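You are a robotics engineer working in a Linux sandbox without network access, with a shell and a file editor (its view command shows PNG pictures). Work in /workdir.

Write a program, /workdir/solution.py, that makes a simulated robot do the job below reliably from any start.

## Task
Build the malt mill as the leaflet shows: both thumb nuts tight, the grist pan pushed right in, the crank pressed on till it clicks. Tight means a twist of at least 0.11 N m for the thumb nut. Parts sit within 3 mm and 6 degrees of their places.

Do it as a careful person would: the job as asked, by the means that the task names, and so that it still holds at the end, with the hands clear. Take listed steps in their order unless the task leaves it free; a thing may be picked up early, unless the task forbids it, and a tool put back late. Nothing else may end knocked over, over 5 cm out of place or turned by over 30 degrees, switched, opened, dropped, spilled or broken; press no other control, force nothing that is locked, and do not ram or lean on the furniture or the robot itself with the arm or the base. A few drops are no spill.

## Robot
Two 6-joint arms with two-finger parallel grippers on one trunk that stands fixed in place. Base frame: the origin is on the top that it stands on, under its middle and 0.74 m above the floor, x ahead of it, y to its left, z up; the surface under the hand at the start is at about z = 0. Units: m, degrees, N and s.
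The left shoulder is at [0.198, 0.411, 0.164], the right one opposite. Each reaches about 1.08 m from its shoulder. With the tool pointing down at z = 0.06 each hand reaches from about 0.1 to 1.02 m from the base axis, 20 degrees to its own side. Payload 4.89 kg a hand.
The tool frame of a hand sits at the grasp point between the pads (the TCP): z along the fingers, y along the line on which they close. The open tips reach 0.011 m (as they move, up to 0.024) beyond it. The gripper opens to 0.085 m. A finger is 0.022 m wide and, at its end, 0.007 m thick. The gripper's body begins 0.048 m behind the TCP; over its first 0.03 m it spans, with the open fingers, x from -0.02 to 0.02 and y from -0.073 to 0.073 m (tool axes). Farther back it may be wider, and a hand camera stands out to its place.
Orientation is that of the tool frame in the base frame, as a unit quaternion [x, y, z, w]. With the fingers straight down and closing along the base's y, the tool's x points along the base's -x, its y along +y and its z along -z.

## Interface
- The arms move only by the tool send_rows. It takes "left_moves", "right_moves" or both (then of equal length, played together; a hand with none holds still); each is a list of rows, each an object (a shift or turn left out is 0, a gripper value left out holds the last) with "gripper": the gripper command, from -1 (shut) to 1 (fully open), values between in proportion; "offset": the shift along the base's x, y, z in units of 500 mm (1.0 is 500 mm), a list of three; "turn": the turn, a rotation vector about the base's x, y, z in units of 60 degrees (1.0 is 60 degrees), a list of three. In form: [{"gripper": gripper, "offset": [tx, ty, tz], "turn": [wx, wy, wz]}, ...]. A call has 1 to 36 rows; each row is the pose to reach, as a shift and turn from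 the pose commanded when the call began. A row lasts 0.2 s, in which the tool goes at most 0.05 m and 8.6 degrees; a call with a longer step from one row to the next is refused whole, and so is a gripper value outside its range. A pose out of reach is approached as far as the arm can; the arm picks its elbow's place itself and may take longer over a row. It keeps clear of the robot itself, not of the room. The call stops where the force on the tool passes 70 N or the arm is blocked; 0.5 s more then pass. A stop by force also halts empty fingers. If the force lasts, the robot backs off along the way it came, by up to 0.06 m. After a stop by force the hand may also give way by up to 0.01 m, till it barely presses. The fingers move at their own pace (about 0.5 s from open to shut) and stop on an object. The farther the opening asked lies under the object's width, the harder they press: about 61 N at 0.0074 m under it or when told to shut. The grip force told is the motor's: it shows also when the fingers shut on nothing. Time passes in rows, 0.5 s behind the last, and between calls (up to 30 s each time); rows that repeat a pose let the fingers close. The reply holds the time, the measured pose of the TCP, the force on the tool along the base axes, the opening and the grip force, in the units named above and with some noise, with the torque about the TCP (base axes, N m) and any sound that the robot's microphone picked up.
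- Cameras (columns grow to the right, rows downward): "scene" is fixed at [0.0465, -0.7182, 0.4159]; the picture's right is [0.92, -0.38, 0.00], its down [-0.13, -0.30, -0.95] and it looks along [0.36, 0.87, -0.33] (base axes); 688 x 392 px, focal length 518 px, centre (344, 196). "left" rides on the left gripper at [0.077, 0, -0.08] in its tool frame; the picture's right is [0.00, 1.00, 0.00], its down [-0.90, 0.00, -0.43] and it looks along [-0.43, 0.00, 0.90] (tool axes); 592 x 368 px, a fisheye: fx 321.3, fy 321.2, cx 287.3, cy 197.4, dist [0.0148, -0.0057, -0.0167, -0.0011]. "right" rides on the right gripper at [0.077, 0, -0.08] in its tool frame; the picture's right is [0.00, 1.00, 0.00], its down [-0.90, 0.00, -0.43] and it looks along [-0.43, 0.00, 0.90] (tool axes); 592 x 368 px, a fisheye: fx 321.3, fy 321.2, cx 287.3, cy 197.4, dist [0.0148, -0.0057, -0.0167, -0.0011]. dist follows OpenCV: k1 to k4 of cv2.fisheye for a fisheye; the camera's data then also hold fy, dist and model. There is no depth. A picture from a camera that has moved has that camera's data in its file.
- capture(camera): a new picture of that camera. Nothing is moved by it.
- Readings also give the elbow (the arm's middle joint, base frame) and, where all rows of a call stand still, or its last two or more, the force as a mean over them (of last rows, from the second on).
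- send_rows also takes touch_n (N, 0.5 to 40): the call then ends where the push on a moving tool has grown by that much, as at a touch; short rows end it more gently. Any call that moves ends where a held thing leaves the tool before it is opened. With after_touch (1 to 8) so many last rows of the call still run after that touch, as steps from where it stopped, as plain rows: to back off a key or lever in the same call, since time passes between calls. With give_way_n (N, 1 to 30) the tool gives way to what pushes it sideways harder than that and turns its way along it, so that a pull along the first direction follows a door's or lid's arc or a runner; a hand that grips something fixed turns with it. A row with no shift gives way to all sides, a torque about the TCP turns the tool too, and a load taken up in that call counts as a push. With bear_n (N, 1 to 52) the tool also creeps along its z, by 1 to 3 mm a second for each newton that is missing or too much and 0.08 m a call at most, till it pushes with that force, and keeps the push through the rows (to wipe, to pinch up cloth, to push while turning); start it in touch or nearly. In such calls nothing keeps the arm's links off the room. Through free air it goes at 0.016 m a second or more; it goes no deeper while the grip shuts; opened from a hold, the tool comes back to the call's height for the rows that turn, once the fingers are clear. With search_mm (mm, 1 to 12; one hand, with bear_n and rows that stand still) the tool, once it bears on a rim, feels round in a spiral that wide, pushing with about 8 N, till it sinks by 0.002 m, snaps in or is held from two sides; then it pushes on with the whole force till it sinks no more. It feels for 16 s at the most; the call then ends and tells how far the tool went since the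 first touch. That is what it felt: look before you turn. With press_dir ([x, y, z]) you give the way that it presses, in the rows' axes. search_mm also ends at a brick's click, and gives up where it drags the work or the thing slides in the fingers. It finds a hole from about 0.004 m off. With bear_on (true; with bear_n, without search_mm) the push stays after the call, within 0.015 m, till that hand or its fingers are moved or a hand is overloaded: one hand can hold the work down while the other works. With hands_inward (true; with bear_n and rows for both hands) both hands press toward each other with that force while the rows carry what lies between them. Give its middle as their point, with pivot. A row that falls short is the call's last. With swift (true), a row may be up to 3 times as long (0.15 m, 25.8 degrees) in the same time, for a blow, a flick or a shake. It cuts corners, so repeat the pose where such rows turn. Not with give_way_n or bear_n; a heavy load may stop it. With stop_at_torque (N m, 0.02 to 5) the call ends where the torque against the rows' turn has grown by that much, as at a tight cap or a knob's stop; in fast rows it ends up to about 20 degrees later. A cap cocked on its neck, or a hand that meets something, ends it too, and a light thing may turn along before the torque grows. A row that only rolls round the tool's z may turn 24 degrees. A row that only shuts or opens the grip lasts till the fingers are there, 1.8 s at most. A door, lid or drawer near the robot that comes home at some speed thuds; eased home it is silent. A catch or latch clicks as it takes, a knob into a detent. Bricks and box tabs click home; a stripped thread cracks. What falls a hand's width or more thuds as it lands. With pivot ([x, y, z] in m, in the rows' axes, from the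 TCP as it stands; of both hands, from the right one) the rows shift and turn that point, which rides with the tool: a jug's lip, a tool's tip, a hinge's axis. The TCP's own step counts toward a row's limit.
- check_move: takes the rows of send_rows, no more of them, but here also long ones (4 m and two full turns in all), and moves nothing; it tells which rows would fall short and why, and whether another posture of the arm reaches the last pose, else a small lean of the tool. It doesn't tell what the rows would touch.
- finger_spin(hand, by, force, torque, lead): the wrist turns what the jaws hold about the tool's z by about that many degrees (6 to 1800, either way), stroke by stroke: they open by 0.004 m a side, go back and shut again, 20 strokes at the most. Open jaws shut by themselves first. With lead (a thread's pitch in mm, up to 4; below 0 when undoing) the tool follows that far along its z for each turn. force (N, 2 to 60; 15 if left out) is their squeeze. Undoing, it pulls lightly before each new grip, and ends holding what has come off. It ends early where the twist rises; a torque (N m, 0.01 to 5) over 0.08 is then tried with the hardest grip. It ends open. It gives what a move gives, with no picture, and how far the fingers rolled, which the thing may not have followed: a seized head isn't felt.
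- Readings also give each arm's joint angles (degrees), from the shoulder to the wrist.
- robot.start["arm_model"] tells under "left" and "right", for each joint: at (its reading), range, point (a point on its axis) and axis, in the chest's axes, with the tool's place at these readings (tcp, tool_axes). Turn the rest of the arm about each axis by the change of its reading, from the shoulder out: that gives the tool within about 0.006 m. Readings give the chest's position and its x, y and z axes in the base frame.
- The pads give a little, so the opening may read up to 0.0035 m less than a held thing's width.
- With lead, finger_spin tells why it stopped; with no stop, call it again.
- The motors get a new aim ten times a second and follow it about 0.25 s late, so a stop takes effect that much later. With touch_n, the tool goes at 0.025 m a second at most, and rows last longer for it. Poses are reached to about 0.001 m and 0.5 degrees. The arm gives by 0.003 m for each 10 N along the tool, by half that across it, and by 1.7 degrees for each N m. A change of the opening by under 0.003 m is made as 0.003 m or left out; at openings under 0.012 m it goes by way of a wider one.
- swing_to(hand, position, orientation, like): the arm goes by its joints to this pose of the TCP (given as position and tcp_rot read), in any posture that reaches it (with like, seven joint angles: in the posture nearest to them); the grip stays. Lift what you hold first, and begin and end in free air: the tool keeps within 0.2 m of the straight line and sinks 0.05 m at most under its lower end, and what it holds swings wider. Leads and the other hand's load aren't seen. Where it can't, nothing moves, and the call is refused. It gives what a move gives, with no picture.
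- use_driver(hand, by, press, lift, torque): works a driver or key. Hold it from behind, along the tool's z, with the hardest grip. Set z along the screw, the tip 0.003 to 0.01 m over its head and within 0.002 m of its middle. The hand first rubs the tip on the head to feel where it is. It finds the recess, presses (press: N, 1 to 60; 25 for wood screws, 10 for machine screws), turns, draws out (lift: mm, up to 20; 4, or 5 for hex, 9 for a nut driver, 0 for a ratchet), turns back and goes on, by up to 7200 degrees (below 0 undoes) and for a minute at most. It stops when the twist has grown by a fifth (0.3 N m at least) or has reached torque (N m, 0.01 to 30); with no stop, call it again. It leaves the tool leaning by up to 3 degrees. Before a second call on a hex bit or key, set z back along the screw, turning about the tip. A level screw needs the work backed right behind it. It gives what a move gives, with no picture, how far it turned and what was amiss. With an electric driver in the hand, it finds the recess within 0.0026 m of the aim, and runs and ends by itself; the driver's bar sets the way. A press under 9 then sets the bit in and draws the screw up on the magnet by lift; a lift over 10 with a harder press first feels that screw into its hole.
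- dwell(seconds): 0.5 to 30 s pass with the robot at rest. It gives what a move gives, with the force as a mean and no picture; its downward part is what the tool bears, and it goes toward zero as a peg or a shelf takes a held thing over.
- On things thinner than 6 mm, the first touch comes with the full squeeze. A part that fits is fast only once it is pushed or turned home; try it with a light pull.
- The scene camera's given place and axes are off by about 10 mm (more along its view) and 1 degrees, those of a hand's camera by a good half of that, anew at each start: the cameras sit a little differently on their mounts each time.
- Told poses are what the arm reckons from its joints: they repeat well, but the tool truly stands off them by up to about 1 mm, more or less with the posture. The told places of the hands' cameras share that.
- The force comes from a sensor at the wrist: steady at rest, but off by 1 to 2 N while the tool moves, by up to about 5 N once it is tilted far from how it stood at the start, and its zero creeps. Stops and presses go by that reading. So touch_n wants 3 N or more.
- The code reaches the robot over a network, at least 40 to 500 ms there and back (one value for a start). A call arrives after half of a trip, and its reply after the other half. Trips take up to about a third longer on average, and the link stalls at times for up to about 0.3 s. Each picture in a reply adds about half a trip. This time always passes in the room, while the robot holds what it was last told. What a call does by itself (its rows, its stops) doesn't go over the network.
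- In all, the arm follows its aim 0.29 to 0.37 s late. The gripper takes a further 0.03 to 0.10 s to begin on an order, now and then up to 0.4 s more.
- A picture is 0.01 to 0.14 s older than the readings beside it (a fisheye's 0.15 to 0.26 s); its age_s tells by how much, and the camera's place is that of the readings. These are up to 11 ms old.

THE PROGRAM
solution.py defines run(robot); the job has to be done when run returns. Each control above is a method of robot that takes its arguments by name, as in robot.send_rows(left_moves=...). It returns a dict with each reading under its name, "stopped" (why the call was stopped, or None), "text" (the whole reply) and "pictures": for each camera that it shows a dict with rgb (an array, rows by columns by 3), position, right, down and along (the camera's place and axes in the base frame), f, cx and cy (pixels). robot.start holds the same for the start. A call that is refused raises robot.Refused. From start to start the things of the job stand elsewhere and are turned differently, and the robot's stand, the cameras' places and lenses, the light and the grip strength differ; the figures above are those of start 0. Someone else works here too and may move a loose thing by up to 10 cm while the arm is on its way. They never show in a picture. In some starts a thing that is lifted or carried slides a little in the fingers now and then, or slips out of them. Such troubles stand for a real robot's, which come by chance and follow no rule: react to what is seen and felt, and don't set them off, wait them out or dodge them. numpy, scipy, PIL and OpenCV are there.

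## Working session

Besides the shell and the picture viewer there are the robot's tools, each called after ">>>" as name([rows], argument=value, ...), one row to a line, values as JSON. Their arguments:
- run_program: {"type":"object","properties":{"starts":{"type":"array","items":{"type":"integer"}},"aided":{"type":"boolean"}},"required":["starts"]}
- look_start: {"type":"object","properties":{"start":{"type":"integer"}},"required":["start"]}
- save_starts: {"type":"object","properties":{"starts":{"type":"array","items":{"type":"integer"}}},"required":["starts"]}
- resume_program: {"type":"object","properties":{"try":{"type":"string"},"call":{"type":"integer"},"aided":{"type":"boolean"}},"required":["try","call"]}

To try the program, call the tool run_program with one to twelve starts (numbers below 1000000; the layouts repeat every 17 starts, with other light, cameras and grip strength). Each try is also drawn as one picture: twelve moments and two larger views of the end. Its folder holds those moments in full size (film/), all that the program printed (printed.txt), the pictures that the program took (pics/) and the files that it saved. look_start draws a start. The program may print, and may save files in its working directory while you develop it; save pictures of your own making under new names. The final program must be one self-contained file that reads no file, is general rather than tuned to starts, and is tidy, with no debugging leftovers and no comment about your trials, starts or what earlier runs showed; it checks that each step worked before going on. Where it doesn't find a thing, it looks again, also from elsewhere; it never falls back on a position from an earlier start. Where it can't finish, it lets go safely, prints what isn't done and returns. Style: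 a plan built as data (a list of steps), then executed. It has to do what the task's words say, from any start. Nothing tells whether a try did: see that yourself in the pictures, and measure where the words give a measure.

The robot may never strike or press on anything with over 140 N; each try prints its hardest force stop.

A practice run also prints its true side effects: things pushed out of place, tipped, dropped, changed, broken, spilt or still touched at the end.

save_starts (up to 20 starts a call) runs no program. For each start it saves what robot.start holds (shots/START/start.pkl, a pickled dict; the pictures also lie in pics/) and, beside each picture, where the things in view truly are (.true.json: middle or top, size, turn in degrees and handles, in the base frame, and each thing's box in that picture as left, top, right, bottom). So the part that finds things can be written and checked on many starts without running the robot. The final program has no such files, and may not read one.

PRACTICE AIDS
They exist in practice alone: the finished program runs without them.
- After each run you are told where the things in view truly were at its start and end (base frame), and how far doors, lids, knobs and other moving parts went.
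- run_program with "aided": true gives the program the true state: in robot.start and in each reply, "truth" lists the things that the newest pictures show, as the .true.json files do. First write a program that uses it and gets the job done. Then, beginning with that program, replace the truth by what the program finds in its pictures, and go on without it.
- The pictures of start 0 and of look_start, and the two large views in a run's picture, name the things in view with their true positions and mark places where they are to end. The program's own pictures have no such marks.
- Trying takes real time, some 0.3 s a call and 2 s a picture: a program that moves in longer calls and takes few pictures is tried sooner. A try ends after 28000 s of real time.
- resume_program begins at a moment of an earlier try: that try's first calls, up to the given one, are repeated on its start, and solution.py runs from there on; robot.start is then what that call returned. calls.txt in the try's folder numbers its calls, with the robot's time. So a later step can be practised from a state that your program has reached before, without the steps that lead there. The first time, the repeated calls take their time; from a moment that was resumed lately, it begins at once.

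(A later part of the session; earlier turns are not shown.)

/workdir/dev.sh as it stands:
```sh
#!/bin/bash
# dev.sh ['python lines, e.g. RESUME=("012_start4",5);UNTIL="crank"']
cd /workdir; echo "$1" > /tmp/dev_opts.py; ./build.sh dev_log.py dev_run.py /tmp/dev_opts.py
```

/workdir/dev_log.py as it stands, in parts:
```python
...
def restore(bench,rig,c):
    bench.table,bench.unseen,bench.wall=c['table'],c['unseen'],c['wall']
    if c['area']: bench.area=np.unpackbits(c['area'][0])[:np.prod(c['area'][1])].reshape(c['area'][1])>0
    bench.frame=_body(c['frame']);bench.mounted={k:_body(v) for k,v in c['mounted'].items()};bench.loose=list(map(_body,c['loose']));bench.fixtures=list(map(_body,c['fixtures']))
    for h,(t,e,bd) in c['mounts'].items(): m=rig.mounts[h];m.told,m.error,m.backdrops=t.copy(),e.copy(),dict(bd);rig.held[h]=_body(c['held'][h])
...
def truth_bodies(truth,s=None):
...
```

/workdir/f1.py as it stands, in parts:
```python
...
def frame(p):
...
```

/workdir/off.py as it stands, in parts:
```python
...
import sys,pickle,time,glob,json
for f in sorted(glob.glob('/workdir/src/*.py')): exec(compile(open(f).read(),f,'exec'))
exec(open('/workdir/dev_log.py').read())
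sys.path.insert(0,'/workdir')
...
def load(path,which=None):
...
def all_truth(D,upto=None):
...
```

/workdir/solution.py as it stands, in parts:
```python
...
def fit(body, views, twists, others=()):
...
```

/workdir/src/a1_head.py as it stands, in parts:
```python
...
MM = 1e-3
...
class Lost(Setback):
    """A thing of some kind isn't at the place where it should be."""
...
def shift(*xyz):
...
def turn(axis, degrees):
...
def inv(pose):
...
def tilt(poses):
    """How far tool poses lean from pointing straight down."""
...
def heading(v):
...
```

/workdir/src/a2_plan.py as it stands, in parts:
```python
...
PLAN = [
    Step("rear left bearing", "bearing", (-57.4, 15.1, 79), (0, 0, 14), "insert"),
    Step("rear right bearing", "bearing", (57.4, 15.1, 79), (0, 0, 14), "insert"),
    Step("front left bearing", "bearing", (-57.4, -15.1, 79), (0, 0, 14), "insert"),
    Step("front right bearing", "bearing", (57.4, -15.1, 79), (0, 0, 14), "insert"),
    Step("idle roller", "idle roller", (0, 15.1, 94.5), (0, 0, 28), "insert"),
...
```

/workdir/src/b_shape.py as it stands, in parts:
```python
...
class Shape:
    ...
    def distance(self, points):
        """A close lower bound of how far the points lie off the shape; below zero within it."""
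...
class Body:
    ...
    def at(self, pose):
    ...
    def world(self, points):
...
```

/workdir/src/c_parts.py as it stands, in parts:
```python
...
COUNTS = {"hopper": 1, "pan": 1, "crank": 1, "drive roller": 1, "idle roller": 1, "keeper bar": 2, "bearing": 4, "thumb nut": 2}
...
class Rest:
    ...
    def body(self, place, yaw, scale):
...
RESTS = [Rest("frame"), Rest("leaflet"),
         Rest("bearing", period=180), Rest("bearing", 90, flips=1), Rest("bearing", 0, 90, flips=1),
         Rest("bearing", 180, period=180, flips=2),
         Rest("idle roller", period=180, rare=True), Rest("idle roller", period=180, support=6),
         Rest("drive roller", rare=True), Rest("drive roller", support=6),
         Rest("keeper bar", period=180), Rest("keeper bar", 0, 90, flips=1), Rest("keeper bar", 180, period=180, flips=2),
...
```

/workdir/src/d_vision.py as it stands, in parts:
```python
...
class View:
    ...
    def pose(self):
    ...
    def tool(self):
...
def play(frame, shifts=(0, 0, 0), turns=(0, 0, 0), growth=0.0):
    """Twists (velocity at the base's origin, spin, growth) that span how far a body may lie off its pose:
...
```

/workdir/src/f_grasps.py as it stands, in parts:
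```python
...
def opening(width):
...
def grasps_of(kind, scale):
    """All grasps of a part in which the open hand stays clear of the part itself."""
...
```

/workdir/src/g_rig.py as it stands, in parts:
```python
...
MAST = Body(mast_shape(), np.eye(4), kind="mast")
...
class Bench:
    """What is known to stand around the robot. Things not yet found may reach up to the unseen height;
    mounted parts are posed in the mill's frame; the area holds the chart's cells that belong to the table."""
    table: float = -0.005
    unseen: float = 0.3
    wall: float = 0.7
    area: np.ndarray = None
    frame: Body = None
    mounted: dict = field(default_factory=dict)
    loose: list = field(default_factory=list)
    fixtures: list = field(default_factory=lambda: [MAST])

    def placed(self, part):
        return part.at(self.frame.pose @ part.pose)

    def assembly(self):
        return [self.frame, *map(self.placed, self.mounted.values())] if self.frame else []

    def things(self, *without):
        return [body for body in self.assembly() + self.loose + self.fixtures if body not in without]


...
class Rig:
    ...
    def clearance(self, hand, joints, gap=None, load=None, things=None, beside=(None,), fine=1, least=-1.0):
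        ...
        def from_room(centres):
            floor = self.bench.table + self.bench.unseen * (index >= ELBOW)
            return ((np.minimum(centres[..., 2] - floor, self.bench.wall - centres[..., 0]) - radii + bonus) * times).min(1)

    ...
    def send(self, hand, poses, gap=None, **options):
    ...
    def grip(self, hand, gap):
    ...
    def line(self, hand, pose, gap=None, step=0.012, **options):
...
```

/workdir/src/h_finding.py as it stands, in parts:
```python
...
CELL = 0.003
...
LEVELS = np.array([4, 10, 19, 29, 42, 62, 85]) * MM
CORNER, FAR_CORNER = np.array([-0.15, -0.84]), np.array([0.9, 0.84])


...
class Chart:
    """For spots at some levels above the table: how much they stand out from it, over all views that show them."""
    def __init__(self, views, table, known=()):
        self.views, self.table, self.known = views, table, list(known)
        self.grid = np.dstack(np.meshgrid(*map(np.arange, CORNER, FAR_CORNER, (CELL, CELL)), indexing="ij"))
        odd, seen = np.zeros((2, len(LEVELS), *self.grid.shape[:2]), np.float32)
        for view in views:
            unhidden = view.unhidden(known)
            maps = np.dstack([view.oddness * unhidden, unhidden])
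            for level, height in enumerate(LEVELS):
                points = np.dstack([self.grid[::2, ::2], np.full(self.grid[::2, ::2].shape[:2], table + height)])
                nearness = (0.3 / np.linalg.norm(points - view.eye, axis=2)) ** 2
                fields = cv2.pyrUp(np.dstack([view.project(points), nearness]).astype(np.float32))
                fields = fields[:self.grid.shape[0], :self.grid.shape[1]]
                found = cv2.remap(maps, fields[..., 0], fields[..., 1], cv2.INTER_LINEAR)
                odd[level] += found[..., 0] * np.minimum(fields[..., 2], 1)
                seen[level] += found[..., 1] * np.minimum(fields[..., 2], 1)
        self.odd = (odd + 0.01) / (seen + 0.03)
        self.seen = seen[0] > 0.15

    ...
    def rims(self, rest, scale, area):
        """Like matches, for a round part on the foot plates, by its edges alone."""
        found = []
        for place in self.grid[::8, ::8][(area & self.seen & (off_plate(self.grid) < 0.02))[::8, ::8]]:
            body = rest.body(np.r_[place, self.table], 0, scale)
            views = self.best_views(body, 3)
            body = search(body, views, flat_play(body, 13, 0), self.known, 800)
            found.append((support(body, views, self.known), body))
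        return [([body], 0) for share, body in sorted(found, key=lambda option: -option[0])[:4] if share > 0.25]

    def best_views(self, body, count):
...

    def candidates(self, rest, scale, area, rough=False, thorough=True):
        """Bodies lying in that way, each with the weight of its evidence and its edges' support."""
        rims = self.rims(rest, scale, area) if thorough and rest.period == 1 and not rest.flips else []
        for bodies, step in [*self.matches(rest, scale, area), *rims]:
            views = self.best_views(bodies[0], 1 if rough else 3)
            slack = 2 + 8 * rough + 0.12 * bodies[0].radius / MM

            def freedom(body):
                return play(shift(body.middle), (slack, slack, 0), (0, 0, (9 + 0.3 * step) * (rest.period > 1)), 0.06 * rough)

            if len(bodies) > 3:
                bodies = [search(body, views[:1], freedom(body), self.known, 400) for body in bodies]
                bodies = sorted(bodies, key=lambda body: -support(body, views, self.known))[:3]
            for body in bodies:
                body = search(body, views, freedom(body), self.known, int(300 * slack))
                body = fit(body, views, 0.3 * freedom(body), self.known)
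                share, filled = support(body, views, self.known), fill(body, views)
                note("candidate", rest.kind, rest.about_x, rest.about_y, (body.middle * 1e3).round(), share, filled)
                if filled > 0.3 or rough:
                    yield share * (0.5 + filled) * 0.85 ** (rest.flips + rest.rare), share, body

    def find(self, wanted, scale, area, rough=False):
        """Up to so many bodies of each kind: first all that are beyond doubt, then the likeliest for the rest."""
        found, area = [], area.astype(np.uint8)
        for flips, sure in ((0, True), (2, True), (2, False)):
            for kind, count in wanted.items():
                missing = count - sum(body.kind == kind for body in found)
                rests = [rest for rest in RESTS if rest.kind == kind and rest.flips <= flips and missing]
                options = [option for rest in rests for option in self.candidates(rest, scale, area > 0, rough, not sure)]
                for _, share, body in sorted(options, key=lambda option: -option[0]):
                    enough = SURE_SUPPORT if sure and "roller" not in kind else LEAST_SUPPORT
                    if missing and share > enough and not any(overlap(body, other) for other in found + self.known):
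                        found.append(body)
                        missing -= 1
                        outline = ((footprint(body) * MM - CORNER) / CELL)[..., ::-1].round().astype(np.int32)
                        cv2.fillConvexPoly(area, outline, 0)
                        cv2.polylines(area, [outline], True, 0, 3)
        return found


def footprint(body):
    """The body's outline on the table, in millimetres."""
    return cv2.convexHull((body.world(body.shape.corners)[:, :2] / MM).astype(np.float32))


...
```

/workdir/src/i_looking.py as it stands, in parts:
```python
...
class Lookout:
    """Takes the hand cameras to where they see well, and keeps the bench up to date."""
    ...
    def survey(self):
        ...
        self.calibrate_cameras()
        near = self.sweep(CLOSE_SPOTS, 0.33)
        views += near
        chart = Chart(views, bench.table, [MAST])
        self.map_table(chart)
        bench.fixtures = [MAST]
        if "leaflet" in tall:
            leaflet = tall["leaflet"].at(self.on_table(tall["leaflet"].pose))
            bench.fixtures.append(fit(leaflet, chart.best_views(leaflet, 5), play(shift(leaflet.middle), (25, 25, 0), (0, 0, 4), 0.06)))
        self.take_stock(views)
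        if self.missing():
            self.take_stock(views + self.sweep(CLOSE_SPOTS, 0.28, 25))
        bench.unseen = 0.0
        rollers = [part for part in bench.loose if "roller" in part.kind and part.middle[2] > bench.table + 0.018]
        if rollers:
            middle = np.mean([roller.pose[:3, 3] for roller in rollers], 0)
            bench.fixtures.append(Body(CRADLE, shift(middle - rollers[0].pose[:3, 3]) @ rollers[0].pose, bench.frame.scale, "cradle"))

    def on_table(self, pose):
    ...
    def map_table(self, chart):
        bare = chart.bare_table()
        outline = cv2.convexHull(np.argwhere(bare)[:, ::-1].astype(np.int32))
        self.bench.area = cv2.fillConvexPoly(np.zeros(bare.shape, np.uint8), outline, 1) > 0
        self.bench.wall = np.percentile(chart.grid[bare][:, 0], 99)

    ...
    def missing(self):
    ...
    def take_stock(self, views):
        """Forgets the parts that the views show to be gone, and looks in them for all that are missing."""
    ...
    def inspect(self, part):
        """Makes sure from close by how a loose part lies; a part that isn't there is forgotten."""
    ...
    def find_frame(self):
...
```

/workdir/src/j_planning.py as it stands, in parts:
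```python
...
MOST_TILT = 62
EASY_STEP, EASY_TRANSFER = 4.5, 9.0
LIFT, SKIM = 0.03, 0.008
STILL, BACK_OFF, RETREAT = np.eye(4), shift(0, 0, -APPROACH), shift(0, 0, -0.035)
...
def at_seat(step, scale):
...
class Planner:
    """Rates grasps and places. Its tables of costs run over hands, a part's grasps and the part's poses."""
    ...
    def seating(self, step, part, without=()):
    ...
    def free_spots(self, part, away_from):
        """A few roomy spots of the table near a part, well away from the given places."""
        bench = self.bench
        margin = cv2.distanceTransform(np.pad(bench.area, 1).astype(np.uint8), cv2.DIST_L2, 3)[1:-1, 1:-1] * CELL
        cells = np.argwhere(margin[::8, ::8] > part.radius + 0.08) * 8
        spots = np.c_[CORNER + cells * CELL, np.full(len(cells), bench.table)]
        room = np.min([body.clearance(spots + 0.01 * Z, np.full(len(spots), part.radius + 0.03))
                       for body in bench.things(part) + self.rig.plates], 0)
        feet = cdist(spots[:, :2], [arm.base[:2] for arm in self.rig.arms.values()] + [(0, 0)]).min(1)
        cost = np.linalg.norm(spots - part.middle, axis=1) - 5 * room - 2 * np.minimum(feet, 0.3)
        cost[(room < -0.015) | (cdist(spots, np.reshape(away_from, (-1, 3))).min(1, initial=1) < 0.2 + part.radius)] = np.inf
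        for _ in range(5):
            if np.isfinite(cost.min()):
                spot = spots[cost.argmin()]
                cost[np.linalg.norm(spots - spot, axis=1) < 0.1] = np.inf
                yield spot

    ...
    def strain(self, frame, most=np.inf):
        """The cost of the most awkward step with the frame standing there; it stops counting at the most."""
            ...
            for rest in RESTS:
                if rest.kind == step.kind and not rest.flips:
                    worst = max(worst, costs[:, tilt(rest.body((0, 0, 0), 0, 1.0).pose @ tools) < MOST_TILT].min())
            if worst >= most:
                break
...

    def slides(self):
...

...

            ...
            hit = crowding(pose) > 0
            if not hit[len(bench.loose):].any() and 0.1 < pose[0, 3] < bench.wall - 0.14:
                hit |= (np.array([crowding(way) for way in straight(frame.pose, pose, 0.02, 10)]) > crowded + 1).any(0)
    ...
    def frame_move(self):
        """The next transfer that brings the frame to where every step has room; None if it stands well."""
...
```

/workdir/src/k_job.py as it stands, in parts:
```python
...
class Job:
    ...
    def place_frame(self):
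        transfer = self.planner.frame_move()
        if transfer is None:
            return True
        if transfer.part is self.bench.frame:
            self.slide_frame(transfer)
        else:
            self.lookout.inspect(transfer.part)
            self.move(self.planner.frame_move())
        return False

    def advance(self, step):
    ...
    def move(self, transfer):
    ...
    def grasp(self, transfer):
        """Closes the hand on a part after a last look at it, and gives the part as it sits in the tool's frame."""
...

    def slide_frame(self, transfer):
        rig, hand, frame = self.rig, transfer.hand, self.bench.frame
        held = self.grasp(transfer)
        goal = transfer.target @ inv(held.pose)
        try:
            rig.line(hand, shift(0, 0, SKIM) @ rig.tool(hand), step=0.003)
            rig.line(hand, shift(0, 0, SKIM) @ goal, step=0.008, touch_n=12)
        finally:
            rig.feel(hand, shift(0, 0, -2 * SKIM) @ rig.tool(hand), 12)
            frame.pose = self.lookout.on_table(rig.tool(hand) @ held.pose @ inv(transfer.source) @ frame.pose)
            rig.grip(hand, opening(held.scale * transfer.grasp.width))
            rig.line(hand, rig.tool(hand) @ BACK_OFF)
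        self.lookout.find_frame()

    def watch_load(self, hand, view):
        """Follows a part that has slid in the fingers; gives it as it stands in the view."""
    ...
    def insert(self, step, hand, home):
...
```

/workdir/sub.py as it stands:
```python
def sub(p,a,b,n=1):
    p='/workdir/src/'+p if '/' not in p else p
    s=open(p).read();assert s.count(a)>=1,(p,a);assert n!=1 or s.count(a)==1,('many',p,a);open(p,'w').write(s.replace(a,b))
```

```bash
cd /workdir && cat > /tmp/a.py <<'E'
import sys;sys.path.insert(0,'/workdir')
from off import *
run=sys.argv[1]
D,rig,V=load(run,range(32))
b=rig.bench;restore(b,rig,D['check'][1]);b.loose=[];b.fixtures=b.fixtures[:2]
V=[v for i,v in enumerate(V) if v is not None and not 8<=i<20]
t=time.time();C=Chart(V,b.table,b.things());print(time.time()-t)
im=np.dstack([C.odd[1]*255,C.odd[1]*255*(.6+.4*b.area),C.odd[1]*200+55*b.area]).astype(np.uint8)
cv2.imwrite('/tmp/o.png',cv2.resize(im[::-1,::-1],None,fx=2,fy=2))
import cProfile,pstats
pr=cProfile.Profile();pr.enable()
F=C.find(Lookout(rig).missing(),b.frame.scale,b.area);pr.disable();print(time.time()-t)
pstats.Stats(pr).sort_stats('cumtime').print_stats(14)
print('\n'.join([l[:70] for l in TRACE if 'bearing' in l and 'cand' in l and float(l.split()[-2])>.2][:60]))
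E
python3 /tmp/a.py 012_start14 | cut -c1-150 | grep -v '^$'
```

```text
1.8112683296203613
43.21095371246338
         15339277 function calls (15297690 primitive calls) in 41.378 seconds
   Ordered by: cumulative time
   List reduced from 246 to 14 due to restriction <14>
   ncalls  tottime  percall  cumtime  percall filename:lineno(function)
        1    0.002    0.002   41.378   41.378 /workdir/src/h_finding.py:128(find)
      399    0.038    0.000   41.365    0.104 /workdir/src/h_finding.py:107(candidates)
     2376    0.677    0.000   23.837    0.010 /workdir/src/d_vision.py:238(search)
    15654    0.060    0.000   19.987    0.001 {built-in method builtins.sum}
    30910    0.068    0.000   17.736    0.001 /workdir/src/d_vision.py:248(<genexpr>)
    19040   11.080    0.001   15.649    0.001 /workdir/src/d_vision.py:187(score)
      505    0.010    0.000   15.553    0.031 /workdir/src/d_vision.py:299(fit)
    13084    1.018    0.000   12.545    0.001 /workdir/src/d_vision.py:163(__init__)
      505    0.102    0.000    8.048    0.016 /workdir/src/d_vision.py:255(refine)
    63382    0.533    0.000    6.984    0.000 /workdir/src/b_shape.py:138(hides)
     1871    0.008    0.000    6.138    0.003 /workdir/src/d_vision.py:278(support)
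     1871    0.011    0.000    6.129    0.003 /workdir/src/d_vision.py:271(tally)
278758/237535    0.094    0.000    4.540    0.000 {built-in method builtins.sorted}
     9276    1.016    0.000    4.486    0.000 /workdir/src/d_vision.py:193(nearest)
   # candidate bearing 0 0 [209.0, 210.0, 15.0] 0.538 0.98000001907348
   # candidate bearing 0 0 [209.0, 210.0, 15.0] 0.535 0.97399997711181
   # candidate bearing 0 0 [209.0, 210.0, 15.0] 0.538 0.97399997711181
   # candidate bearing 0 0 [212.0, 157.0, 15.0] 0.444 0.98799997568130
   # candidate bearing 0 0 [212.0, 157.0, 15.0] 0.441 0.98400002717971
   # candidate bearing 0 0 [212.0, 157.0, 15.0] 0.442 0.98400002717971
   # candidate bearing 0 0 [32.0, 124.0, 15.0] 0.509 0.981999993324279
   # candidate bearing 0 0 [32.0, 124.0, 15.0] 0.509 0.981999993324279
   # candidate bearing 0 0 [32.0, 124.0, 15.0] 0.509 0.981999993324279
   # candidate bearing 0 0 [254.0, 351.0, 15.0] 0.243 0.98600000143051
   # candidate bearing 0 0 [254.0, 351.0, 15.0] 0.242 0.99000000953674
   # candidate bearing 0 0 [254.0, 351.0, 15.0] 0.245 0.99000000953674
   # candidate bearing 0 0 [254.0, 351.0, 15.0] 0.243 0.98600000143051
   # candidate bearing 0 0 [254.0, 351.0, 15.0] 0.242 0.99000000953674
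   # candidate bearing 0 0 [254.0, 351.0, 15.0] 0.245 0.99000000953674
   # candidate bearing 0 0 [610.0, -328.0, 15.0] 0.204 0.9779999852180
   # candidate bearing 0 0 [595.0, -330.0, 15.0] 0.222 0.9769999980926
   # candidate bearing 0 0 [596.0, -330.0, 15.0] 0.22 0.97699999809265
   # candidate bearing 90 0 [647.0, -323.0, 8.0] 0.283 0.9819999933242
   # candidate bearing 90 0 [647.0, -322.0, 8.0] 0.252 0.9810000061988
   # candidate bearing 90 0 [647.0, -323.0, 8.0] 0.283 0.9819999933242
   # candidate bearing 90 0 [633.0, -324.0, 8.0] 0.296 0.9800000190734
   # candidate bearing 90 0 [632.0, -324.0, 8.0] 0.3 0.978999972343444
   # candidate bearing 90 0 [634.0, -324.0, 8.0] 0.275 0.9800000190734
   # candidate bearing 90 0 [607.0, -328.0, 8.0] 0.346 0.9760000109672
   # candidate bearing 90 0 [606.0, -328.0, 8.0] 0.344 0.9779999852180
   # candidate bearing 90 0 [607.0, -328.0, 8.0] 0.319 0.9739999771118
   # candidate bearing 0 90 [654.0, -313.0, 6.0] 0.257 0.9789999723434
   # candidate bearing 0 90 [648.0, -321.0, 6.0] 0.221 0.9710000157356
   # candidate bearing 0 90 [648.0, -321.0, 6.0] 0.222 0.9710000157356
   # candidate bearing 0 90 [-115.0, 382.0, 6.0] 0.281 1.0
   # candidate bearing 0 90 [-115.0, 386.0, 6.0] 0.283 0.0140000004321
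   # candidate bearing 0 90 [-115.0, 399.0, 6.0] 0.209 0.0060000000521
   # candidate bearing 0 90 [619.0, -325.0, 6.0] 0.201 0.9610000252723
   # candidate bearing 180 0 [252.0, 349.0, 15.0] 0.225 0.832000017166
   # candidate bearing 180 0 [647.0, -324.0, 15.0] 0.235 0.98100000619
   # candidate bearing 180 0 [647.0, -324.0, 15.0] 0.237 0.98100000619
   # candidate bearing 180 0 [647.0, -324.0, 15.0] 0.238 0.98100000619
   # candidate bearing 180 0 [631.0, -325.0, 15.0] 0.207 0.98000001907
   # candidate bearing 180 0 [598.0, -330.0, 15.0] 0.217 0.97500002384
   # candidate bearing 0 0 [254.0, 351.0, 15.0] 0.243 0.98600000143051
   # candidate bearing 0 0 [254.0, 351.0, 15.0] 0.242 0.99000000953674
   # candidate bearing 0 0 [254.0, 351.0, 15.0] 0.245 0.99000000953674
   # candidate bearing 0 0 [610.0, -328.0, 15.0] 0.204 0.9779999852180
   # candidate bearing 0 0 [595.0, -330.0, 15.0] 0.222 0.9769999980926
   # candidate bearing 0 0 [596.0, -330.0, 15.0] 0.22 0.97699999809265
   # candidate bearing 90 0 [647.0, -323.0, 8.0] 0.283 0.9819999933242
   # candidate bearing 90 0 [647.0, -322.0, 8.0] 0.252 0.9810000061988
   # candidate bearing 90 0 [647.0, -323.0, 8.0] 0.283 0.9819999933242
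   # candidate bearing 90 0 [633.0, -324.0, 8.0] 0.296 0.9800000190734
   # candidate bearing 90 0 [632.0, -324.0, 8.0] 0.3 0.978999972343444
   # candidate bearing 90 0 [634.0, -324.0, 8.0] 0.275 0.9800000190734
   # candidate bearing 90 0 [607.0, -328.0, 8.0] 0.346 0.9760000109672
   # candidate bearing 90 0 [606.0, -328.0, 8.0] 0.344 0.9779999852180
   # candidate bearing 90 0 [607.0, -328.0, 8.0] 0.319 0.9739999771118
   # candidate bearing 0 90 [654.0, -313.0, 6.0] 0.257 0.9789999723434
   # candidate bearing 0 90 [648.0, -321.0, 6.0] 0.221 0.9710000157356
   # candidate bearing 0 90 [648.0, -321.0, 6.0] 0.222 0.9710000157356
   # candidate bearing 0 90 [-115.0, 382.0, 6.0] 0.281 1.0
   # candidate bearing 0 90 [-115.0, 386.0, 6.0] 0.283 0.0140000004321
```

View /tmp/o.png

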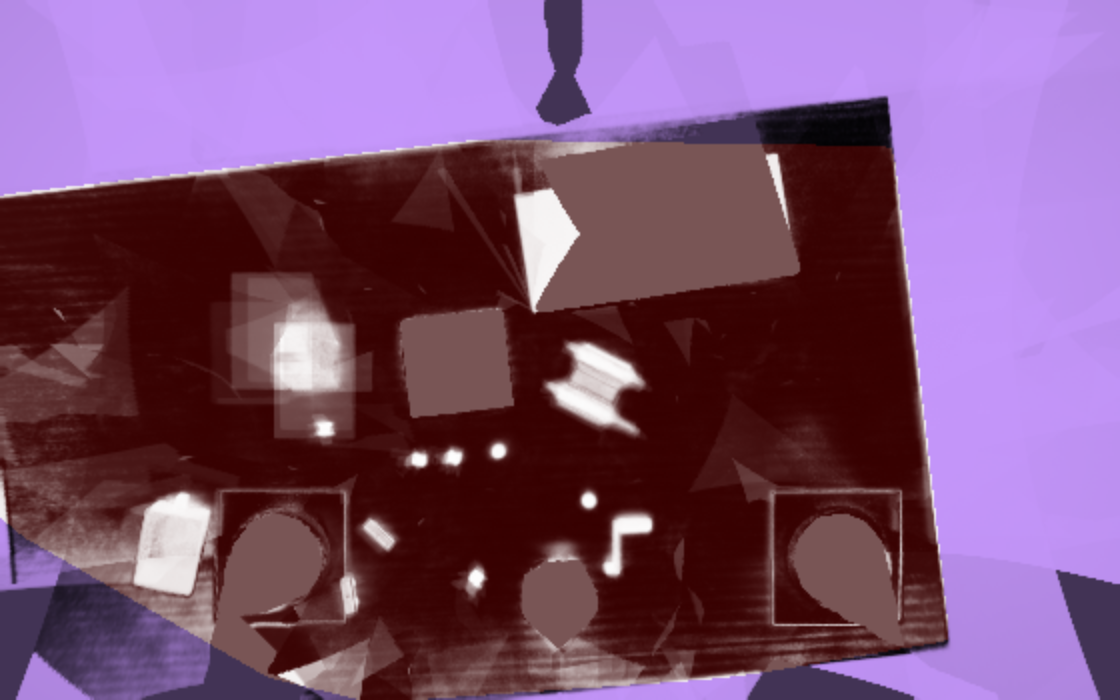

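```bash
cd /workdir && python3 - <<'E'
import sys;sys.path.insert(0,'/workdir')
from sub import sub
sub('h_finding.py','''CORNER, FAR_CORNER = np.array([-0.15, -0.84]), np.array([0.9, 0.84])
''','''GRID = np.dstack(np.meshgrid(np.arange(-0.15, 0.9, CELL), np.arange(-0.84, 0.84, CELL), indexing="ij"))


def footprint(body):
    """The body's outline on the table, in millimetres."""
    return cv2.convexHull((body.world(body.shape.corners)[:, :2] / MM).astype(np.float32))


def overlap(a, b):
    """Whether two bodies claim the same part of the table."""
    small, large = sorted((footprint(a), footprint(b)), key=cv2.contourArea)
    spots = (small.mean(0) + small[:, 0]) / 2
    return np.mean([cv2.pointPolygonTest(large, spot.tolist(), False) > 0 for spot in spots]) > 0.6


def cells_under(body, margin):
    """Which cells of the grid lie under a body or within the margin of it."""
    cells = np.zeros(GRID.shape[:2], np.uint8)
    outline = ((footprint(body) * MM - GRID[0, 0]) / CELL)[..., ::-1].round().astype(np.int32)
    cv2.fillConvexPoly(cells, outline, 1)
    return cv2.polylines(cells, [outline], True, 1, round(2 * margin / CELL)) > 0
''')
s=open('src/h_finding.py').read()
s=s[:s.rindex('\n\ndef footprint(body):')]
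s=s.replace('''        self.grid = np.dstack(np.meshgrid(*map(np.arange, CORNER, FAR_CORNER, (CELL, CELL)), indexing="ij"))
''','').replace('self.grid','GRID')
open('src/h_finding.py','w').write(s)
sub('h_finding.py','''        found, area = [], area.astype(np.uint8)
''','''        found = []
''')
sub('h_finding.py','''scale, area > 0, rough''','''scale, area, rough''')
sub('h_finding.py','''for other in found + self.known):
                        found.append(body)
                        missing -= 1
                        outline = ((footprint(body) * MM - CORNER) / CELL)[..., ::-1].round().astype(np.int32)
                        cv2.fillConvexPoly(area, outline, 0)
                        cv2.polylines(area, [outline], True, 0, 3)
''','''for other in self.known):
                        found.append(body)
                        self.known.append(body)
                        missing, area = missing - 1, area & ~cells_under(body, 0.0045)
''')
s=open('src/i_looking.py').read().replace('chart.grid','GRID');open('src/i_looking.py','w').write(s)
sub('i_looking.py','''        self.bench.wall = np.percentile(GRID[bare][:, 0], 99)
''','''        normals = np.array([turn(Z, angle)[:3, 0] for angle in range(-20, 21)])
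        inner, outer = np.percentile(GRID[bare] @ normals[:, :2].T, (94, 99.5), 0)
        straightest = np.argmin(outer - inner)
        self.bench.wall = normals[straightest], outer[straightest]
''')
sub('i_looking.py','''            bench.fixtures.append(fit(leaflet, chart.best_views(leaflet, 5), play(shift(leaflet.middle), (25, 25, 0), (0, 0, 4), 0.06)))
''','''            leaflet = fit(leaflet, chart.best_views(leaflet, 5), play(shift(leaflet.middle), (25, 25, 0), (0, 0, 4), 0.06))
            bench.fixtures.append(leaflet)
            bench.area &= ~cells_under(leaflet.at(leaflet.pose @ shift(0, 0.03, 0)), 0.025)
''')
sub('g_rig.py','''    mounted parts are posed in the mill's frame; the area holds the chart's cells that belong to the table."""''','''    mounted parts are posed in the mill's frame; the area holds the grid's cells that belong to the table;
    the wall behind the table is given by its normal and its distance."""''')
sub('g_rig.py','''    wall: float = 0.7
''','''    wall: tuple = (X, 0.7)
''')
sub('g_rig.py','''    def placed(self, part):''','''    def off_wall(self, points):
        return self.wall[1] - points @ self.wall[0]

    def placed(self, part):''')
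sub('g_rig.py','''self.bench.wall - centres[..., 0])''','''self.bench.off_wall(centres))''')
sub('j_planning.py','''and 0.1 < pose[0, 3] < bench.wall - 0.14:''','''and pose[0, 3] > 0.1 and bench.off_wall(pose[:3, 3]) > 0.14:''')
sub('j_planning.py','''        cells = np.argwhere(margin[::8, ::8] > part.radius + 0.08) * 8
        spots = np.c_[CORNER + cells * CELL, np.full(len(cells), bench.table)]
''','''        spots = np.insert(GRID[::8, ::8][margin[::8, ::8] > part.radius + 0.08], 2, bench.table, 1)
''')
s=open('dev_log.py').read()
s=s.replace("c['unseen'],c['wall']\n","c['unseen'],c['wall'] if isinstance(c['wall'],tuple) else (X,c['wall'])\n");open('dev_log.py','w').write(s)
E
grep -n "CORNER\|wall" plan_study.py src/*.py | cut -c1-170
cat > /tmp/a.py <<'E'
import sys;sys.path.insert(0,'/workdir')
from off import *
for run in sys.argv[1:]:
    D,rig,V=load(run,range(32))
    b=rig.bench;restore(b,rig,D['check'][1]);b.loose=[];b.fixtures=b.fixtures[:2]
    L=Lookout(rig);L.map_table(Chart(V[:8],b.table,[MAST]));print('wall0',heading(b.wall[0]),b.wall[1])
    V=[v for i,v in enumerate(V) if v is not None and not 8<=i<20]
    L.map_table(Chart(V,b.table,[MAST]));lf=b.fixtures[1];print('wall',heading(b.wall[0]),b.wall[1],'leaflet',heading(lf.pose[:3,1]),b.off_wall(lf.pose[:3,3]))
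    b.area &= ~cells_under(lf.at(lf.pose @ shift(0, 0.03, 0)), 0.025)
    t=time.time();L.take_stock(V);print(run,'time',time.time()-t)
    TB=truth_bodies(all_truth(D,32))
    for x in TB:
        m=[e for e in b.loose if e.kind==x.kind and np.linalg.norm(e.middle-x.middle)<.03]
        if x.kind in COUNTS and (len(m)!=1 or np.linalg.norm(m[0].middle-x.middle)>.003): print('  ',x.kind,(x.middle*1e3).round(1),[((e.middle-x.middle)*1e3).round(1).tolist() for e in m])
    print('  extra',[(e.kind,(e.middle*1e3).round()) for e in b.loose if not any(e.kind==x.kind and np.linalg.norm(e.middle-x.middle)<.03 for x in TB)])
    frame=b.frame;fixtures=[replace(body, margin=0.006) for body in b.fixtures];out=[]
    for k, step in enumerate(PLAN):
        mounted = {before.name: at_seat(before, frame.scale) for before in PLAN[:k] if before.final}
        planner = Planner(rig, replace(b, frame=frame, mounted=mounted, loose=[], fixtures=fixtures))
        costs = planner.seating(step, at_seat(step, frame.scale))
        tools = np.array([grasp.tool for grasp in grasps_of(step.kind, frame.scale)])
        out+=[round(float(costs[:, tilt(rest.body((0, 0, 0), 0, 1.0).pose @ tools) < MOST_TILT].min()),1) for rest in RESTS if rest.kind == step.kind and not rest.flips and not rest.rare]
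    print(out)
E
(python3 /tmp/a.py 012_start3 012_start7 > /tmp/o1.txt 2>&1 &) ; python3 /tmp/a.py 012_start9 012_start14; sleep 5; cat /tmp/o1.txt
```

```text
plan_study.py:5:    bench.wall=L[0].pose[0,3]+.25;bench.loose=[b for b in B if b.kind not in('leaflet','frame')]
plan_study.py:7:    g=np.dstack(np.meshgrid(*map(np.arange,CORNER,FAR_CORNER,(CELL,CELL)),indexing='ij'));bench.area=(g[...,0]<bench.wall)&(g[...,0]>-.1)&(abs(g[...,1])<.
src/g_rig.py:15:    the wall behind the table is given by its normal and its distance."""
src/g_rig.py:18:    wall: tuple = (X, 0.7)
src/g_rig.py:25:    def off_wall(self, points):
src/g_rig.py:26:        return self.wall[1] - points @ self.wall[0]
src/g_rig.py:110:            return ((np.minimum(centres[..., 2] - floor, self.bench.off_wall(centres)) - radii + bonus) * times).min(1)
src/i_looking.py:85:            note("tall", [(kind, show(body.pose), body.scale) for kind, body in tall.items()], "wall", bench.wall)
src/i_looking.py:122:        self.bench.wall = normals[straightest], outer[straightest]
src/j_planning.py:206:            if not hit[len(bench.loose):].any() and pose[0, 3] > 0.1 and bench.off_wall(pose[:3, 3]) > 0.14:
wall0 1.0 0.6915915172299867
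wall 0.0 0.6870000000000007 leaflet 6.001712422838714 0.2573031916271419
012_start9 time 66.95944094657898
  extra []
[0.3, 0.3, 0.3, 0.3, 0.7, 2.6, 0.3, 0.3, 0.3, 0.3, 2.1, 0.8, 0.3, 0.8, inf]
wall0 7.0 0.6946947102545159
wall 6.000000000000001 0.6876798821168536 leaflet 8.66178496990956 0.24801066474546007
012_start14 time 91.19853711128235
  extra []
[0.3, 0.3, 0.3, 0.3, 0.8, 2.7, 0.3, 0.3, 0.3, 0.3, 2.0, 0.8, 0.3, 1.3, 3.1]
wall0 1.0 0.735184133170034
wall 1.0 0.7350315810048457 leaflet -1.8562107807738402 0.21373838554784375
012_start3 time 43.19373035430908
  extra []
[0.3, 0.3, 0.3, 0.3, 0.7, 3.2, 0.3, 0.3, 0.3, 0.3, 2.1, 0.8, 0.3, inf, inf]
wall0 0.0 0.6900000000000007
wall 0.0 0.6900000000000007 leaflet 5.003024853018136 0.23148935014545274
012_start7 time 99.47373938560486
   idle roller [ 374. -286.   12.] [[-0.2, 2.4, -5.2]]
  extra []
[0.3, 0.4, 0.3, 0.4, 0.8, 2.7, 0.3, 0.3, 0.3, 0.3, inf, inf, 0.3, 0.9, 2.6]
```

```bash
cd /workdir && python3 - <<'E'
import sys;sys.path.insert(0,'/workdir')
from sub import sub
sub('h_finding.py','(rest.flips + rest.rare)','(rest.flips + 3 * rest.rare)')
sub('j_planning.py','LIFT, SKIM = 0.03, 0.008','LIFT, SKIM = 0.03, 0.003')
sub('j_planning.py','''if rest.kind == step.kind and not rest.flips:''','''if rest.kind == step.kind and not rest.flips and not rest.rare:''')
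s=open('src/k_job.py').read()
old=s[s.index('    def slide_frame'):s.index('    def watch_load')]
new='''    def slide_frame(self, transfer):
        """Drags the frame over the table; the hand bears only a part of its weight."""
        rig, hand, frame = self.rig, transfer.hand, self.bench.frame
        held = self.grasp(transfer)
        try:
            rig.send(hand, [shift(0, 0, SKIM) @ rig.tool(hand)])
            goal = transfer.target @ inv(held.pose)
            goal[2, 3] = rig.tool(hand)[2, 3]
            rig.line(hand, goal, step=0.005, touch_n=20)
        finally:
            frame.pose = self.lookout.on_table(rig.tool(hand) @ held.pose @ inv(transfer.source) @ frame.pose)
            rig.grip(hand, opening(transfer.grasp.width))
            rig.line(hand, rig.tool(hand) @ BACK_OFF)

'''
open('src/k_job.py','w').write(s.replace(old,new))
sub('k_job.py','''        transfer = self.planner.frame_move()
        if transfer is None:
            return True
        if transfer.part is self.bench.frame:
            self.slide_frame(transfer)
        else:
            self.lookout.inspect(transfer.part)
            self.move(self.planner.frame_move())
        return False
''','''        frame, transfer = self.bench.frame, self.planner.frame_move()
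        if transfer and transfer.part is not frame:
            self.lookout.inspect(transfer.part)
            transfer = self.planner.frame_move()
        if transfer and transfer.part is frame:
            try:
                self.slide_frame(transfer)
            except Setback as trouble:
                raise Lost(str(trouble), "frame", frame.middle)
            self.lookout.find_frame()
        elif transfer:
            self.move(transfer)
        return transfer is None
''')
s=open('plan_study.py').read()
print(s)
E
./dev.sh ''
```

```text
exec(open('/workdir/off.py').read())
def bench_of(i,S):
    B=truth_bodies(json.load(open(f'/workdir/layouts/{i}.json')));bench=Bench(unseen=0.)
    bench.frame=[b for b in B if b.kind=='frame'][0];bench.table=bench.frame.pose[2,3];L=[b for b in B if b.kind=='leaflet'];bench.fixtures=L+[MAST]
    bench.wall=L[0].pose[0,3]+.25;bench.loose=[b for b in B if b.kind not in('leaflet','frame')]
    R=[b for b in bench.loose if 'roller' in b.kind];bench.fixtures.append(Body(CRADLE,shift((R[1].pose[:3,3]-R[0].pose[:3,3])/2)@R[0].pose,bench.frame.scale,'cradle'))
    g=np.dstack(np.meshgrid(*map(np.arange,CORNER,FAR_CORNER,(CELL,CELL)),indexing='ij'));bench.area=(g[...,0]<bench.wall)&(g[...,0]>-.1)&(abs(g[...,1])<.75)
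    return bench
if __name__=='__main__':
  for i in map(int,sys.argv[1:]):
    S=pickle.load(open(f'/workdir/shots/{i}/start.pkl','rb'))
    class R: start=S
    bench=bench_of(i,S);rig=Rig(R,bench);P=Planner(rig,bench);t=time.time()
    s0=P.strain(bench.frame);mv=P.frame_move();out=[f'{i}: strain {s0:.1f}']
    while mv and mv.part.kind!='frame': out.append(f'({mv.part.kind} aside)');mv.part.pose=mv.target;mv=P.frame_move()
    if mv:
        new=mv.target@inv(mv.source)@bench.frame.pose;d=between(bench.frame.pose,new);bench.frame.pose=new;out.append(f'MOVE {(d[:2]*1e3).round()} {np.degrees(d[5]):.0f} c{mv.cost:.1f} -> {P.strain(bench.frame):.1f}')
    out.append(f'[{time.time()-t:.0f}s]')
    for step in PLAN:
        for n in range(5):
            parts=[b for b in bench.loose if b.kind==step.kind]
            if not parts: out.append('none');break
            opts=[P.direct(step,p) for p in parts] if len(parts)>1 else [None]
            part=parts[int(np.argmin([o.cost if o else 99 for o in opts]))]
            try: tr=P.choose(step,part)
            except Setback as e: out.append('FAIL '+step.kind);bench.mounted[step.name]=at_seat(step,bench.frame.scale);break
            if tr.step:
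                out.append(f'{tr.hand[0]}{tr.cost:.1f}')
                if step.final: bench.loose.remove(part);bench.mounted[step.name]=at_seat(step,bench.frame.scale)
                else: part.pose=tr.target
                break
            out.append(f'({tr.part.kind} aside {tr.hand[0]}{tr.cost:.1f})');tr.part.pose=tr.target
    print(' '.join(out),f'[{time.time()-t:.0f}s]',flush=True)
```

>>> run_program(starts=[0,3,4,7], aided=true)

```text
start 0: the program ran to its end; ended at 873 s after 291 calls; force stops 0; side effects: none; picture: runs/013_start0/film.png
truly, at the start (base frame, m): mill frame middle [0.294, 0.238, 0.064], turned -12.0 degrees; bronze bearing middle [0.131, 0.58, 0.016], turned -20.0 degrees; bronze bearing middle [0.224, 0.389, 0.016], turned -75.0 degrees; bronze bearing middle [0.17, 0.231, 0.016], turned -157.0 degrees; bronze bearing middle [0.272, 0.551, 0.016], turned -73.0 degrees; drive roller middle [0.416, -0.058, 0.02], turned 5.0 degrees; idle roller middle [0.483, -0.039, 0.02], turned -175.0 degrees; keeper bar middle [0.201, 0.601, 0.01], turned 77.0 degrees; keeper bar middle [0.365, 0.549, 0.01], turned -6.0 degrees; malt hopper middle [0.548, 0.293, 0.051], turned -86.0 degrees; grist pan middle [0.487, 0.56, 0.02], turned -107.0 degrees; thumb nut middle [0.326, 0.03, 0.008], turned 127.0 degrees; thumb nut middle [0.209, 0.02, 0.008], turned 148.0 degrees; mill crank middle [0.309, -0.173, 0.011], turned 21.0 degrees; roller cradle middle [0.449, -0.042, 0.005], turned -85.0 degrees; leaflet middle [0.652, -0.106, 0.125], turned -93.0 degrees
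truly, at the end (base frame, m): mill frame middle [0.294, 0.238, 0.064], turned -12.0 degrees; bronze bearing middle [0.131, 0.58, 0.016], turned -20.0 degrees; bronze bearing middle [0.224, 0.389, 0.016], turned -75.0 degrees; bronze bearing middle [0.17, 0.231, 0.016], turned -157.0 degrees; bronze bearing middle [0.354, 0.406, 0.016], turned -47.0 degrees; drive roller middle [0.416, -0.058, 0.02], turned 5.0 degrees; idle roller middle [0.483, -0.039, 0.02], turned -175.0 degrees; keeper bar middle [0.201, 0.601, 0.01], turned 77.0 degrees; keeper bar middle [0.365, 0.549, 0.01], turned -6.0 degrees; malt hopper middle [0.548, 0.293, 0.051], turned -86.0 degrees; grist pan middle [0.487, 0.56, 0.02], turned -107.0 degrees; thumb nut middle [0.326, 0.03, 0.008], turned 127.0 degrees; mill crank middle [0.309, -0.173, 0.011], turned 21.0 degrees
rear left bearing: the bearing isn't where it was seen
rear left bearing: the bearing isn't where it was seen
rear left bearing: the frame isn't where it was seen
rear left bearing: the bearing isn't where it was seen
rear left bearing: the bearing isn't where it was seen
rear left bearing: the bearing isn't where it was seen
rear left bearing: the bearing isn't where it was seen
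rear left bearing: the bearing isn't where it was seen
rear left bearing: the bearing isn't where it was seen
rear left bearing: the bearing isn't where it was seen
rear left bearing: the bearing isn't where it was seen
rear left bearing: the bearing isn't where it was seen
Not done: rear left bearing, rear right bearing, front left bearing, front right bearing, idle roller, drive roller, left keeper bar, right keeper bar, left thumb nut, right thumb nut, crank, hopper, grist pan into the frame's mouth, grist pan right in
real 843

start 3: the program ran to its end; ended at 672 s after 197 calls; force stops 0; side effects: none; picture: runs/013_start3/film.png
truly, at the start (base frame, m): mill frame middle [0.175, -0.01, 0.063], turned -81.0 degrees; bronze bearing middle [0.407, 0.102, 0.014], turned 31.0 degrees; bronze bearing middle [0.088, 0.186, 0.014], turned 67.0 degrees; bronze bearing middle [0.276, 0.126, 0.014], turned 4.0 degrees; bronze bearing middle [0.315, 0.378, 0.014], turned -136.0 degrees; drive roller middle [0.366, -0.1, 0.018], turned 0.0 degrees; idle roller middle [0.437, -0.087, 0.018], turned 180.0 degrees; keeper bar middle [0.45, 0.045, 0.007], turned 22.0 degrees; keeper bar middle [0.299, 0.266, 0.007], turned 150.0 degrees; malt hopper middle [0.428, 0.241, 0.049], turned 152.0 degrees; grist pan middle [0.405, 0.446, 0.018], turned 18.0 degrees; thumb nut middle [0.117, -0.177, 0.005], turned -147.0 degrees; thumb nut middle [0.227, -0.175, 0.005], turned 84.0 degrees; mill crank middle [0.262, -0.306, 0.008], turned 40.0 degrees; leaflet middle [0.62, -0.323, 0.126], turned -92.0 degrees; roller cradle middle [0.402, -0.087, 0.002], turned -90.0 degrees
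truly, at the end (base frame, m): mill frame middle [0.207, -0.001, 0.063], turned -133.0 degrees; bronze bearing middle [0.407, 0.102, 0.014], turned 31.0 degrees; bronze bearing middle [0.088, 0.186, 0.014], turned 67.0 degrees; bronze bearing middle [0.276, 0.126, 0.014], turned 4.0 degrees; bronze bearing middle [0.315, 0.378, 0.014], turned -136.0 degrees; drive roller middle [0.366, -0.1, 0.018], turned 0.0 degrees; idle roller middle [0.437, -0.087, 0.018], turned 180.0 degrees; keeper bar middle [0.45, 0.045, 0.007], turned 22.0 degrees; keeper bar middle [0.299, 0.266, 0.007], turned 150.0 degrees; malt hopper middle [0.428, 0.241, 0.049], turned 152.0 degrees; grist pan middle [0.405, 0.446, 0.018], turned 18.0 degrees; thumb nut middle [0.117, -0.177, 0.005], turned -147.0 degrees; thumb nut middle [0.227, -0.175, 0.005], turned 84.0 degrees; mill crank middle [0.262, -0.306, 0.008], turned 40.0 degrees
making room round the frame: the right arm didn't get through: stopped in row 9 (right hand): the force on the tool changed by as much as was asked; the commanded pose now lies on the row's line, as far along as the tool got
making room round the frame: the frame isn't where it was seen
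making room round the frame: the mill frame wasn't found again
making room round the frame: the frame doesn't lie as it did
making room round the frame: the frame isn't where it was seen
making room round the frame: the frame isn't where it was seen
making room round the frame: the frame isn't where it was seen
making room round the frame: the frame isn't where it was seen
making room round the frame: the frame isn't where it was seen
making room round the frame: the frame isn't where it was seen
making room round the frame: the frame isn't where it was seen
making room round the frame: the frame isn't where it was seen
Not done: making room round the frame, rear left bearing, rear right bearing, front left bearing, front right bearing, idle roller, drive roller, left keeper bar, right keeper bar, left thumb nut, right thumb nut, crank, hopper, grist pan into the frame's mouth, grist pan right in
real 765

start 4: the program ran to its end; ended at 727 s after 224 calls; force stops 0; side effects: none; picture: runs/013_start4/film.png
truly, at the start (base frame, m): mill frame middle [0.356, 0.003, 0.055], turned -88.0 degrees; bronze bearing middle [0.251, 0.116, 0.007], turned 123.0 degrees; bronze bearing middle [0.246, 0.218, 0.007], turned 114.0 degrees; bronze bearing middle [0.233, -0.079, 0.007], turned -13.0 degrees; drive roller middle [0.414, -0.246, 0.011], turned -1.0 degrees; idle roller middle [0.484, -0.234, 0.011], turned 179.0 degrees; keeper bar middle [0.188, 0.035, 0.001], turned -171.0 degrees; keeper bar middle [0.333, 0.266, 0.001], turned -91.0 degrees; malt hopper middle [0.531, 0.145, 0.042], turned -125.0 degrees; grist pan middle [0.368, 0.436, 0.011], turned -94.0 degrees; thumb nut middle [0.151, -0.103, -0.001], turned 25.0 degrees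; thumb nut middle [0.321, -0.15, -0.001], turned -18.0 degrees; mill crank middle [0.276, -0.33, 0.001], turned -16.0 degrees; leaflet middle [0.656, -0.267, 0.132], turned -91.0 degrees; roller cradle middle [0.449, -0.234, -0.004], turned -91.0 degrees
truly, at the end (base frame, m): mill frame middle [0.356, 0.003, 0.055], turned -88.0 degrees; bronze bearing middle [0.075, 0.288, 0.007], turned 21.0 degrees; bronze bearing middle [0.251, 0.116, 0.007], turned 123.0 degrees; bronze bearing middle [0.21, 0.216, 0.007], turned 135.0 degrees; bronze bearing middle [0.233, -0.079, 0.007], turned -13.0 degrees; drive roller middle [0.414, -0.246, 0.011], turned -1.0 degrees; idle roller middle [0.484, -0.234, 0.011], turned 179.0 degrees; keeper bar middle [0.188, 0.035, 0.001], turned -171.0 degrees; keeper bar middle [0.333, 0.266, 0.001], turned -91.0 degrees; malt hopper middle [0.531, 0.145, 0.042], turned -125.0 degrees; grist pan middle [0.368, 0.436, 0.011], turned -94.0 degrees; thumb nut middle [0.151, -0.103, -0.001], turned 25.0 degrees; thumb nut middle [0.321, -0.15, -0.001], turned -18.0 degrees; mill crank middle [0.276, -0.33, 0.001], turned -16.0 degrees
rear left bearing: the bearing isn't where it was seen
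rear left bearing: the bearing isn't where it was seen
rear left bearing: the bearing isn't where it was seen
rear left bearing: the bearing isn't where it was seen
rear left bearing: the bearing isn't where it was seen
rear left bearing: the frame isn't where it was seen
rear left bearing: the bearing isn't where it was seen
rear left bearing: the bearing isn't where it was seen
rear left bearing: the bearing isn't where it was seen
rear left bearing: the bearing isn't where it was seen
rear left bearing: the bearing isn't where it was seen
rear left bearing: the bearing isn't where it was seen
Not done: rear left bearing, rear right bearing, front left bearing, front right bearing, idle roller, drive roller, left keeper bar, right keeper bar, left thumb nut, right thumb nut, crank, hopper, grist pan into the frame's mouth, grist pan right in
real 745

start 7: the program ran to its end; ended at 1979 s after 628 calls; force stops 0; side effects: none; picture: runs/013_start7/film.png
truly, at the start (base frame, m): mill frame middle [0.093, -0.141, 0.055], turned 91.0 degrees; bronze bearing middle [0.237, -0.196, 0.009], turned 132.0 degrees; bronze bearing middle [0.38, -0.068, 0.009], turned -132.0 degrees; bronze bearing middle [0.173, 0.019, 0.009], turned 57.0 degrees; bronze bearing middle [0.227, -0.135, 0.009], turned 43.0 degrees; drive roller middle [0.318, -0.324, 0.012], turned 23.0 degrees; idle roller middle [0.374, -0.286, 0.012], turned -157.0 degrees; keeper bar middle [0.271, 0.247, 0.003], turned 130.0 degrees; keeper bar middle [0.33, -0.128, 0.003], turned -158.0 degrees; malt hopper middle [0.37, 0.045, 0.042], turned -74.0 degrees; grist pan middle [0.498, 0.224, 0.013], turned -43.0 degrees; thumb nut middle [0.153, -0.291, 0.001], turned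 -18.0 degrees; thumb nut middle [0.042, -0.288, 0.001], turned 32.0 degrees; mill crank middle [0.254, -0.529, 0.003], turned 21.0 degrees; leaflet middle [0.558, -0.365, 0.132], turned -84.0 degrees; roller cradle middle [0.343, -0.299, -0.002], turned -67.0 degrees
truly, at the end (base frame, m): mill frame middle [0.118, -0.189, 0.055], turned 105.0 degrees; bronze bearing middle [0.118, -0.247, 0.085], turned -75.0 degrees; bronze bearing middle [0.118, -0.132, 0.085], turned -75.0 degrees; bronze bearing middle [0.09, -0.139, 0.085], turned 105.0 degrees; bronze bearing middle [0.146, -0.239, 0.085], turned 105.0 degrees; drive roller middle [0.318, -0.324, 0.012], turned 23.0 degrees; idle roller middle [0.104, -0.193, 0.085], turned -165.0 degrees; keeper bar middle [0.271, 0.247, 0.003], turned 130.0 degrees; keeper bar middle [0.33, -0.128, 0.003], turned -158.0 degrees; malt hopper middle [0.37, 0.045, 0.042], turned -74.0 degrees; grist pan middle [0.498, 0.224, 0.013], turned -43.0 degrees; thumb nut middle [0.153, -0.291, 0.001], turned -18.0 degrees; thumb nut middle [0.042, -0.288, 0.001], turned 32.0 degrees; mill crank middle [0.254, -0.529, 0.003], turned 21.0 degrees
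rear right bearing: no free way for the right arm
rear right bearing: no free way for the right arm
front right bearing: no free way for the right arm
front right bearing: no free way for the right arm
front right bearing: no free way for the right arm
front right bearing: no free way for the right arm
front right bearing: no free way for the right arm
front right bearing: no free way for the right arm
front right bearing: no free way for the right arm
front right bearing: no free way for the right arm
front right bearing: no free way for the right arm
front right bearing: no free way for the right arm
drive roller: no free way for the right arm
drive roller: the drive roller isn't where it was seen
drive roller: no grasp fits the drive roller
drive roller: no grasp fits the drive roller
drive roller: the drive roller isn't where it was seen
drive roller: no drive roller is in sight
drive roller: the drive roller isn't where it was seen
drive roller: no drive roller is in sight
drive roller: the drive roller isn't where it was seen
drive roller: no drive roller is in sight
drive roller: the drive roller isn't where it was seen
drive roller: no drive roller is in sight
Not done: drive roller, left keeper bar, right keeper bar, left thumb nut, right thumb nut, crank, hopper, grist pan into the frame's mouth, grist pan right in
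real 1652
```

```bash
cd /workdir && python3 - <<'E'
s=open('plan_study.py').read()
s=s.replace("bench.wall=L[0].pose[0,3]+.25;","bench.wall=(X,L[0].pose[0,3]+.24);").replace("g=np.dstack(np.meshgrid(*map(np.arange,CORNER,FAR_CORNER,(CELL,CELL)),indexing='ij'));bench.area=(g[...,0]<bench.wall)","g=GRID;bench.area=(g[...,0]<bench.wall[1])")
open('plan_study.py','w').write(s)
E
```

```text
(no output)
```

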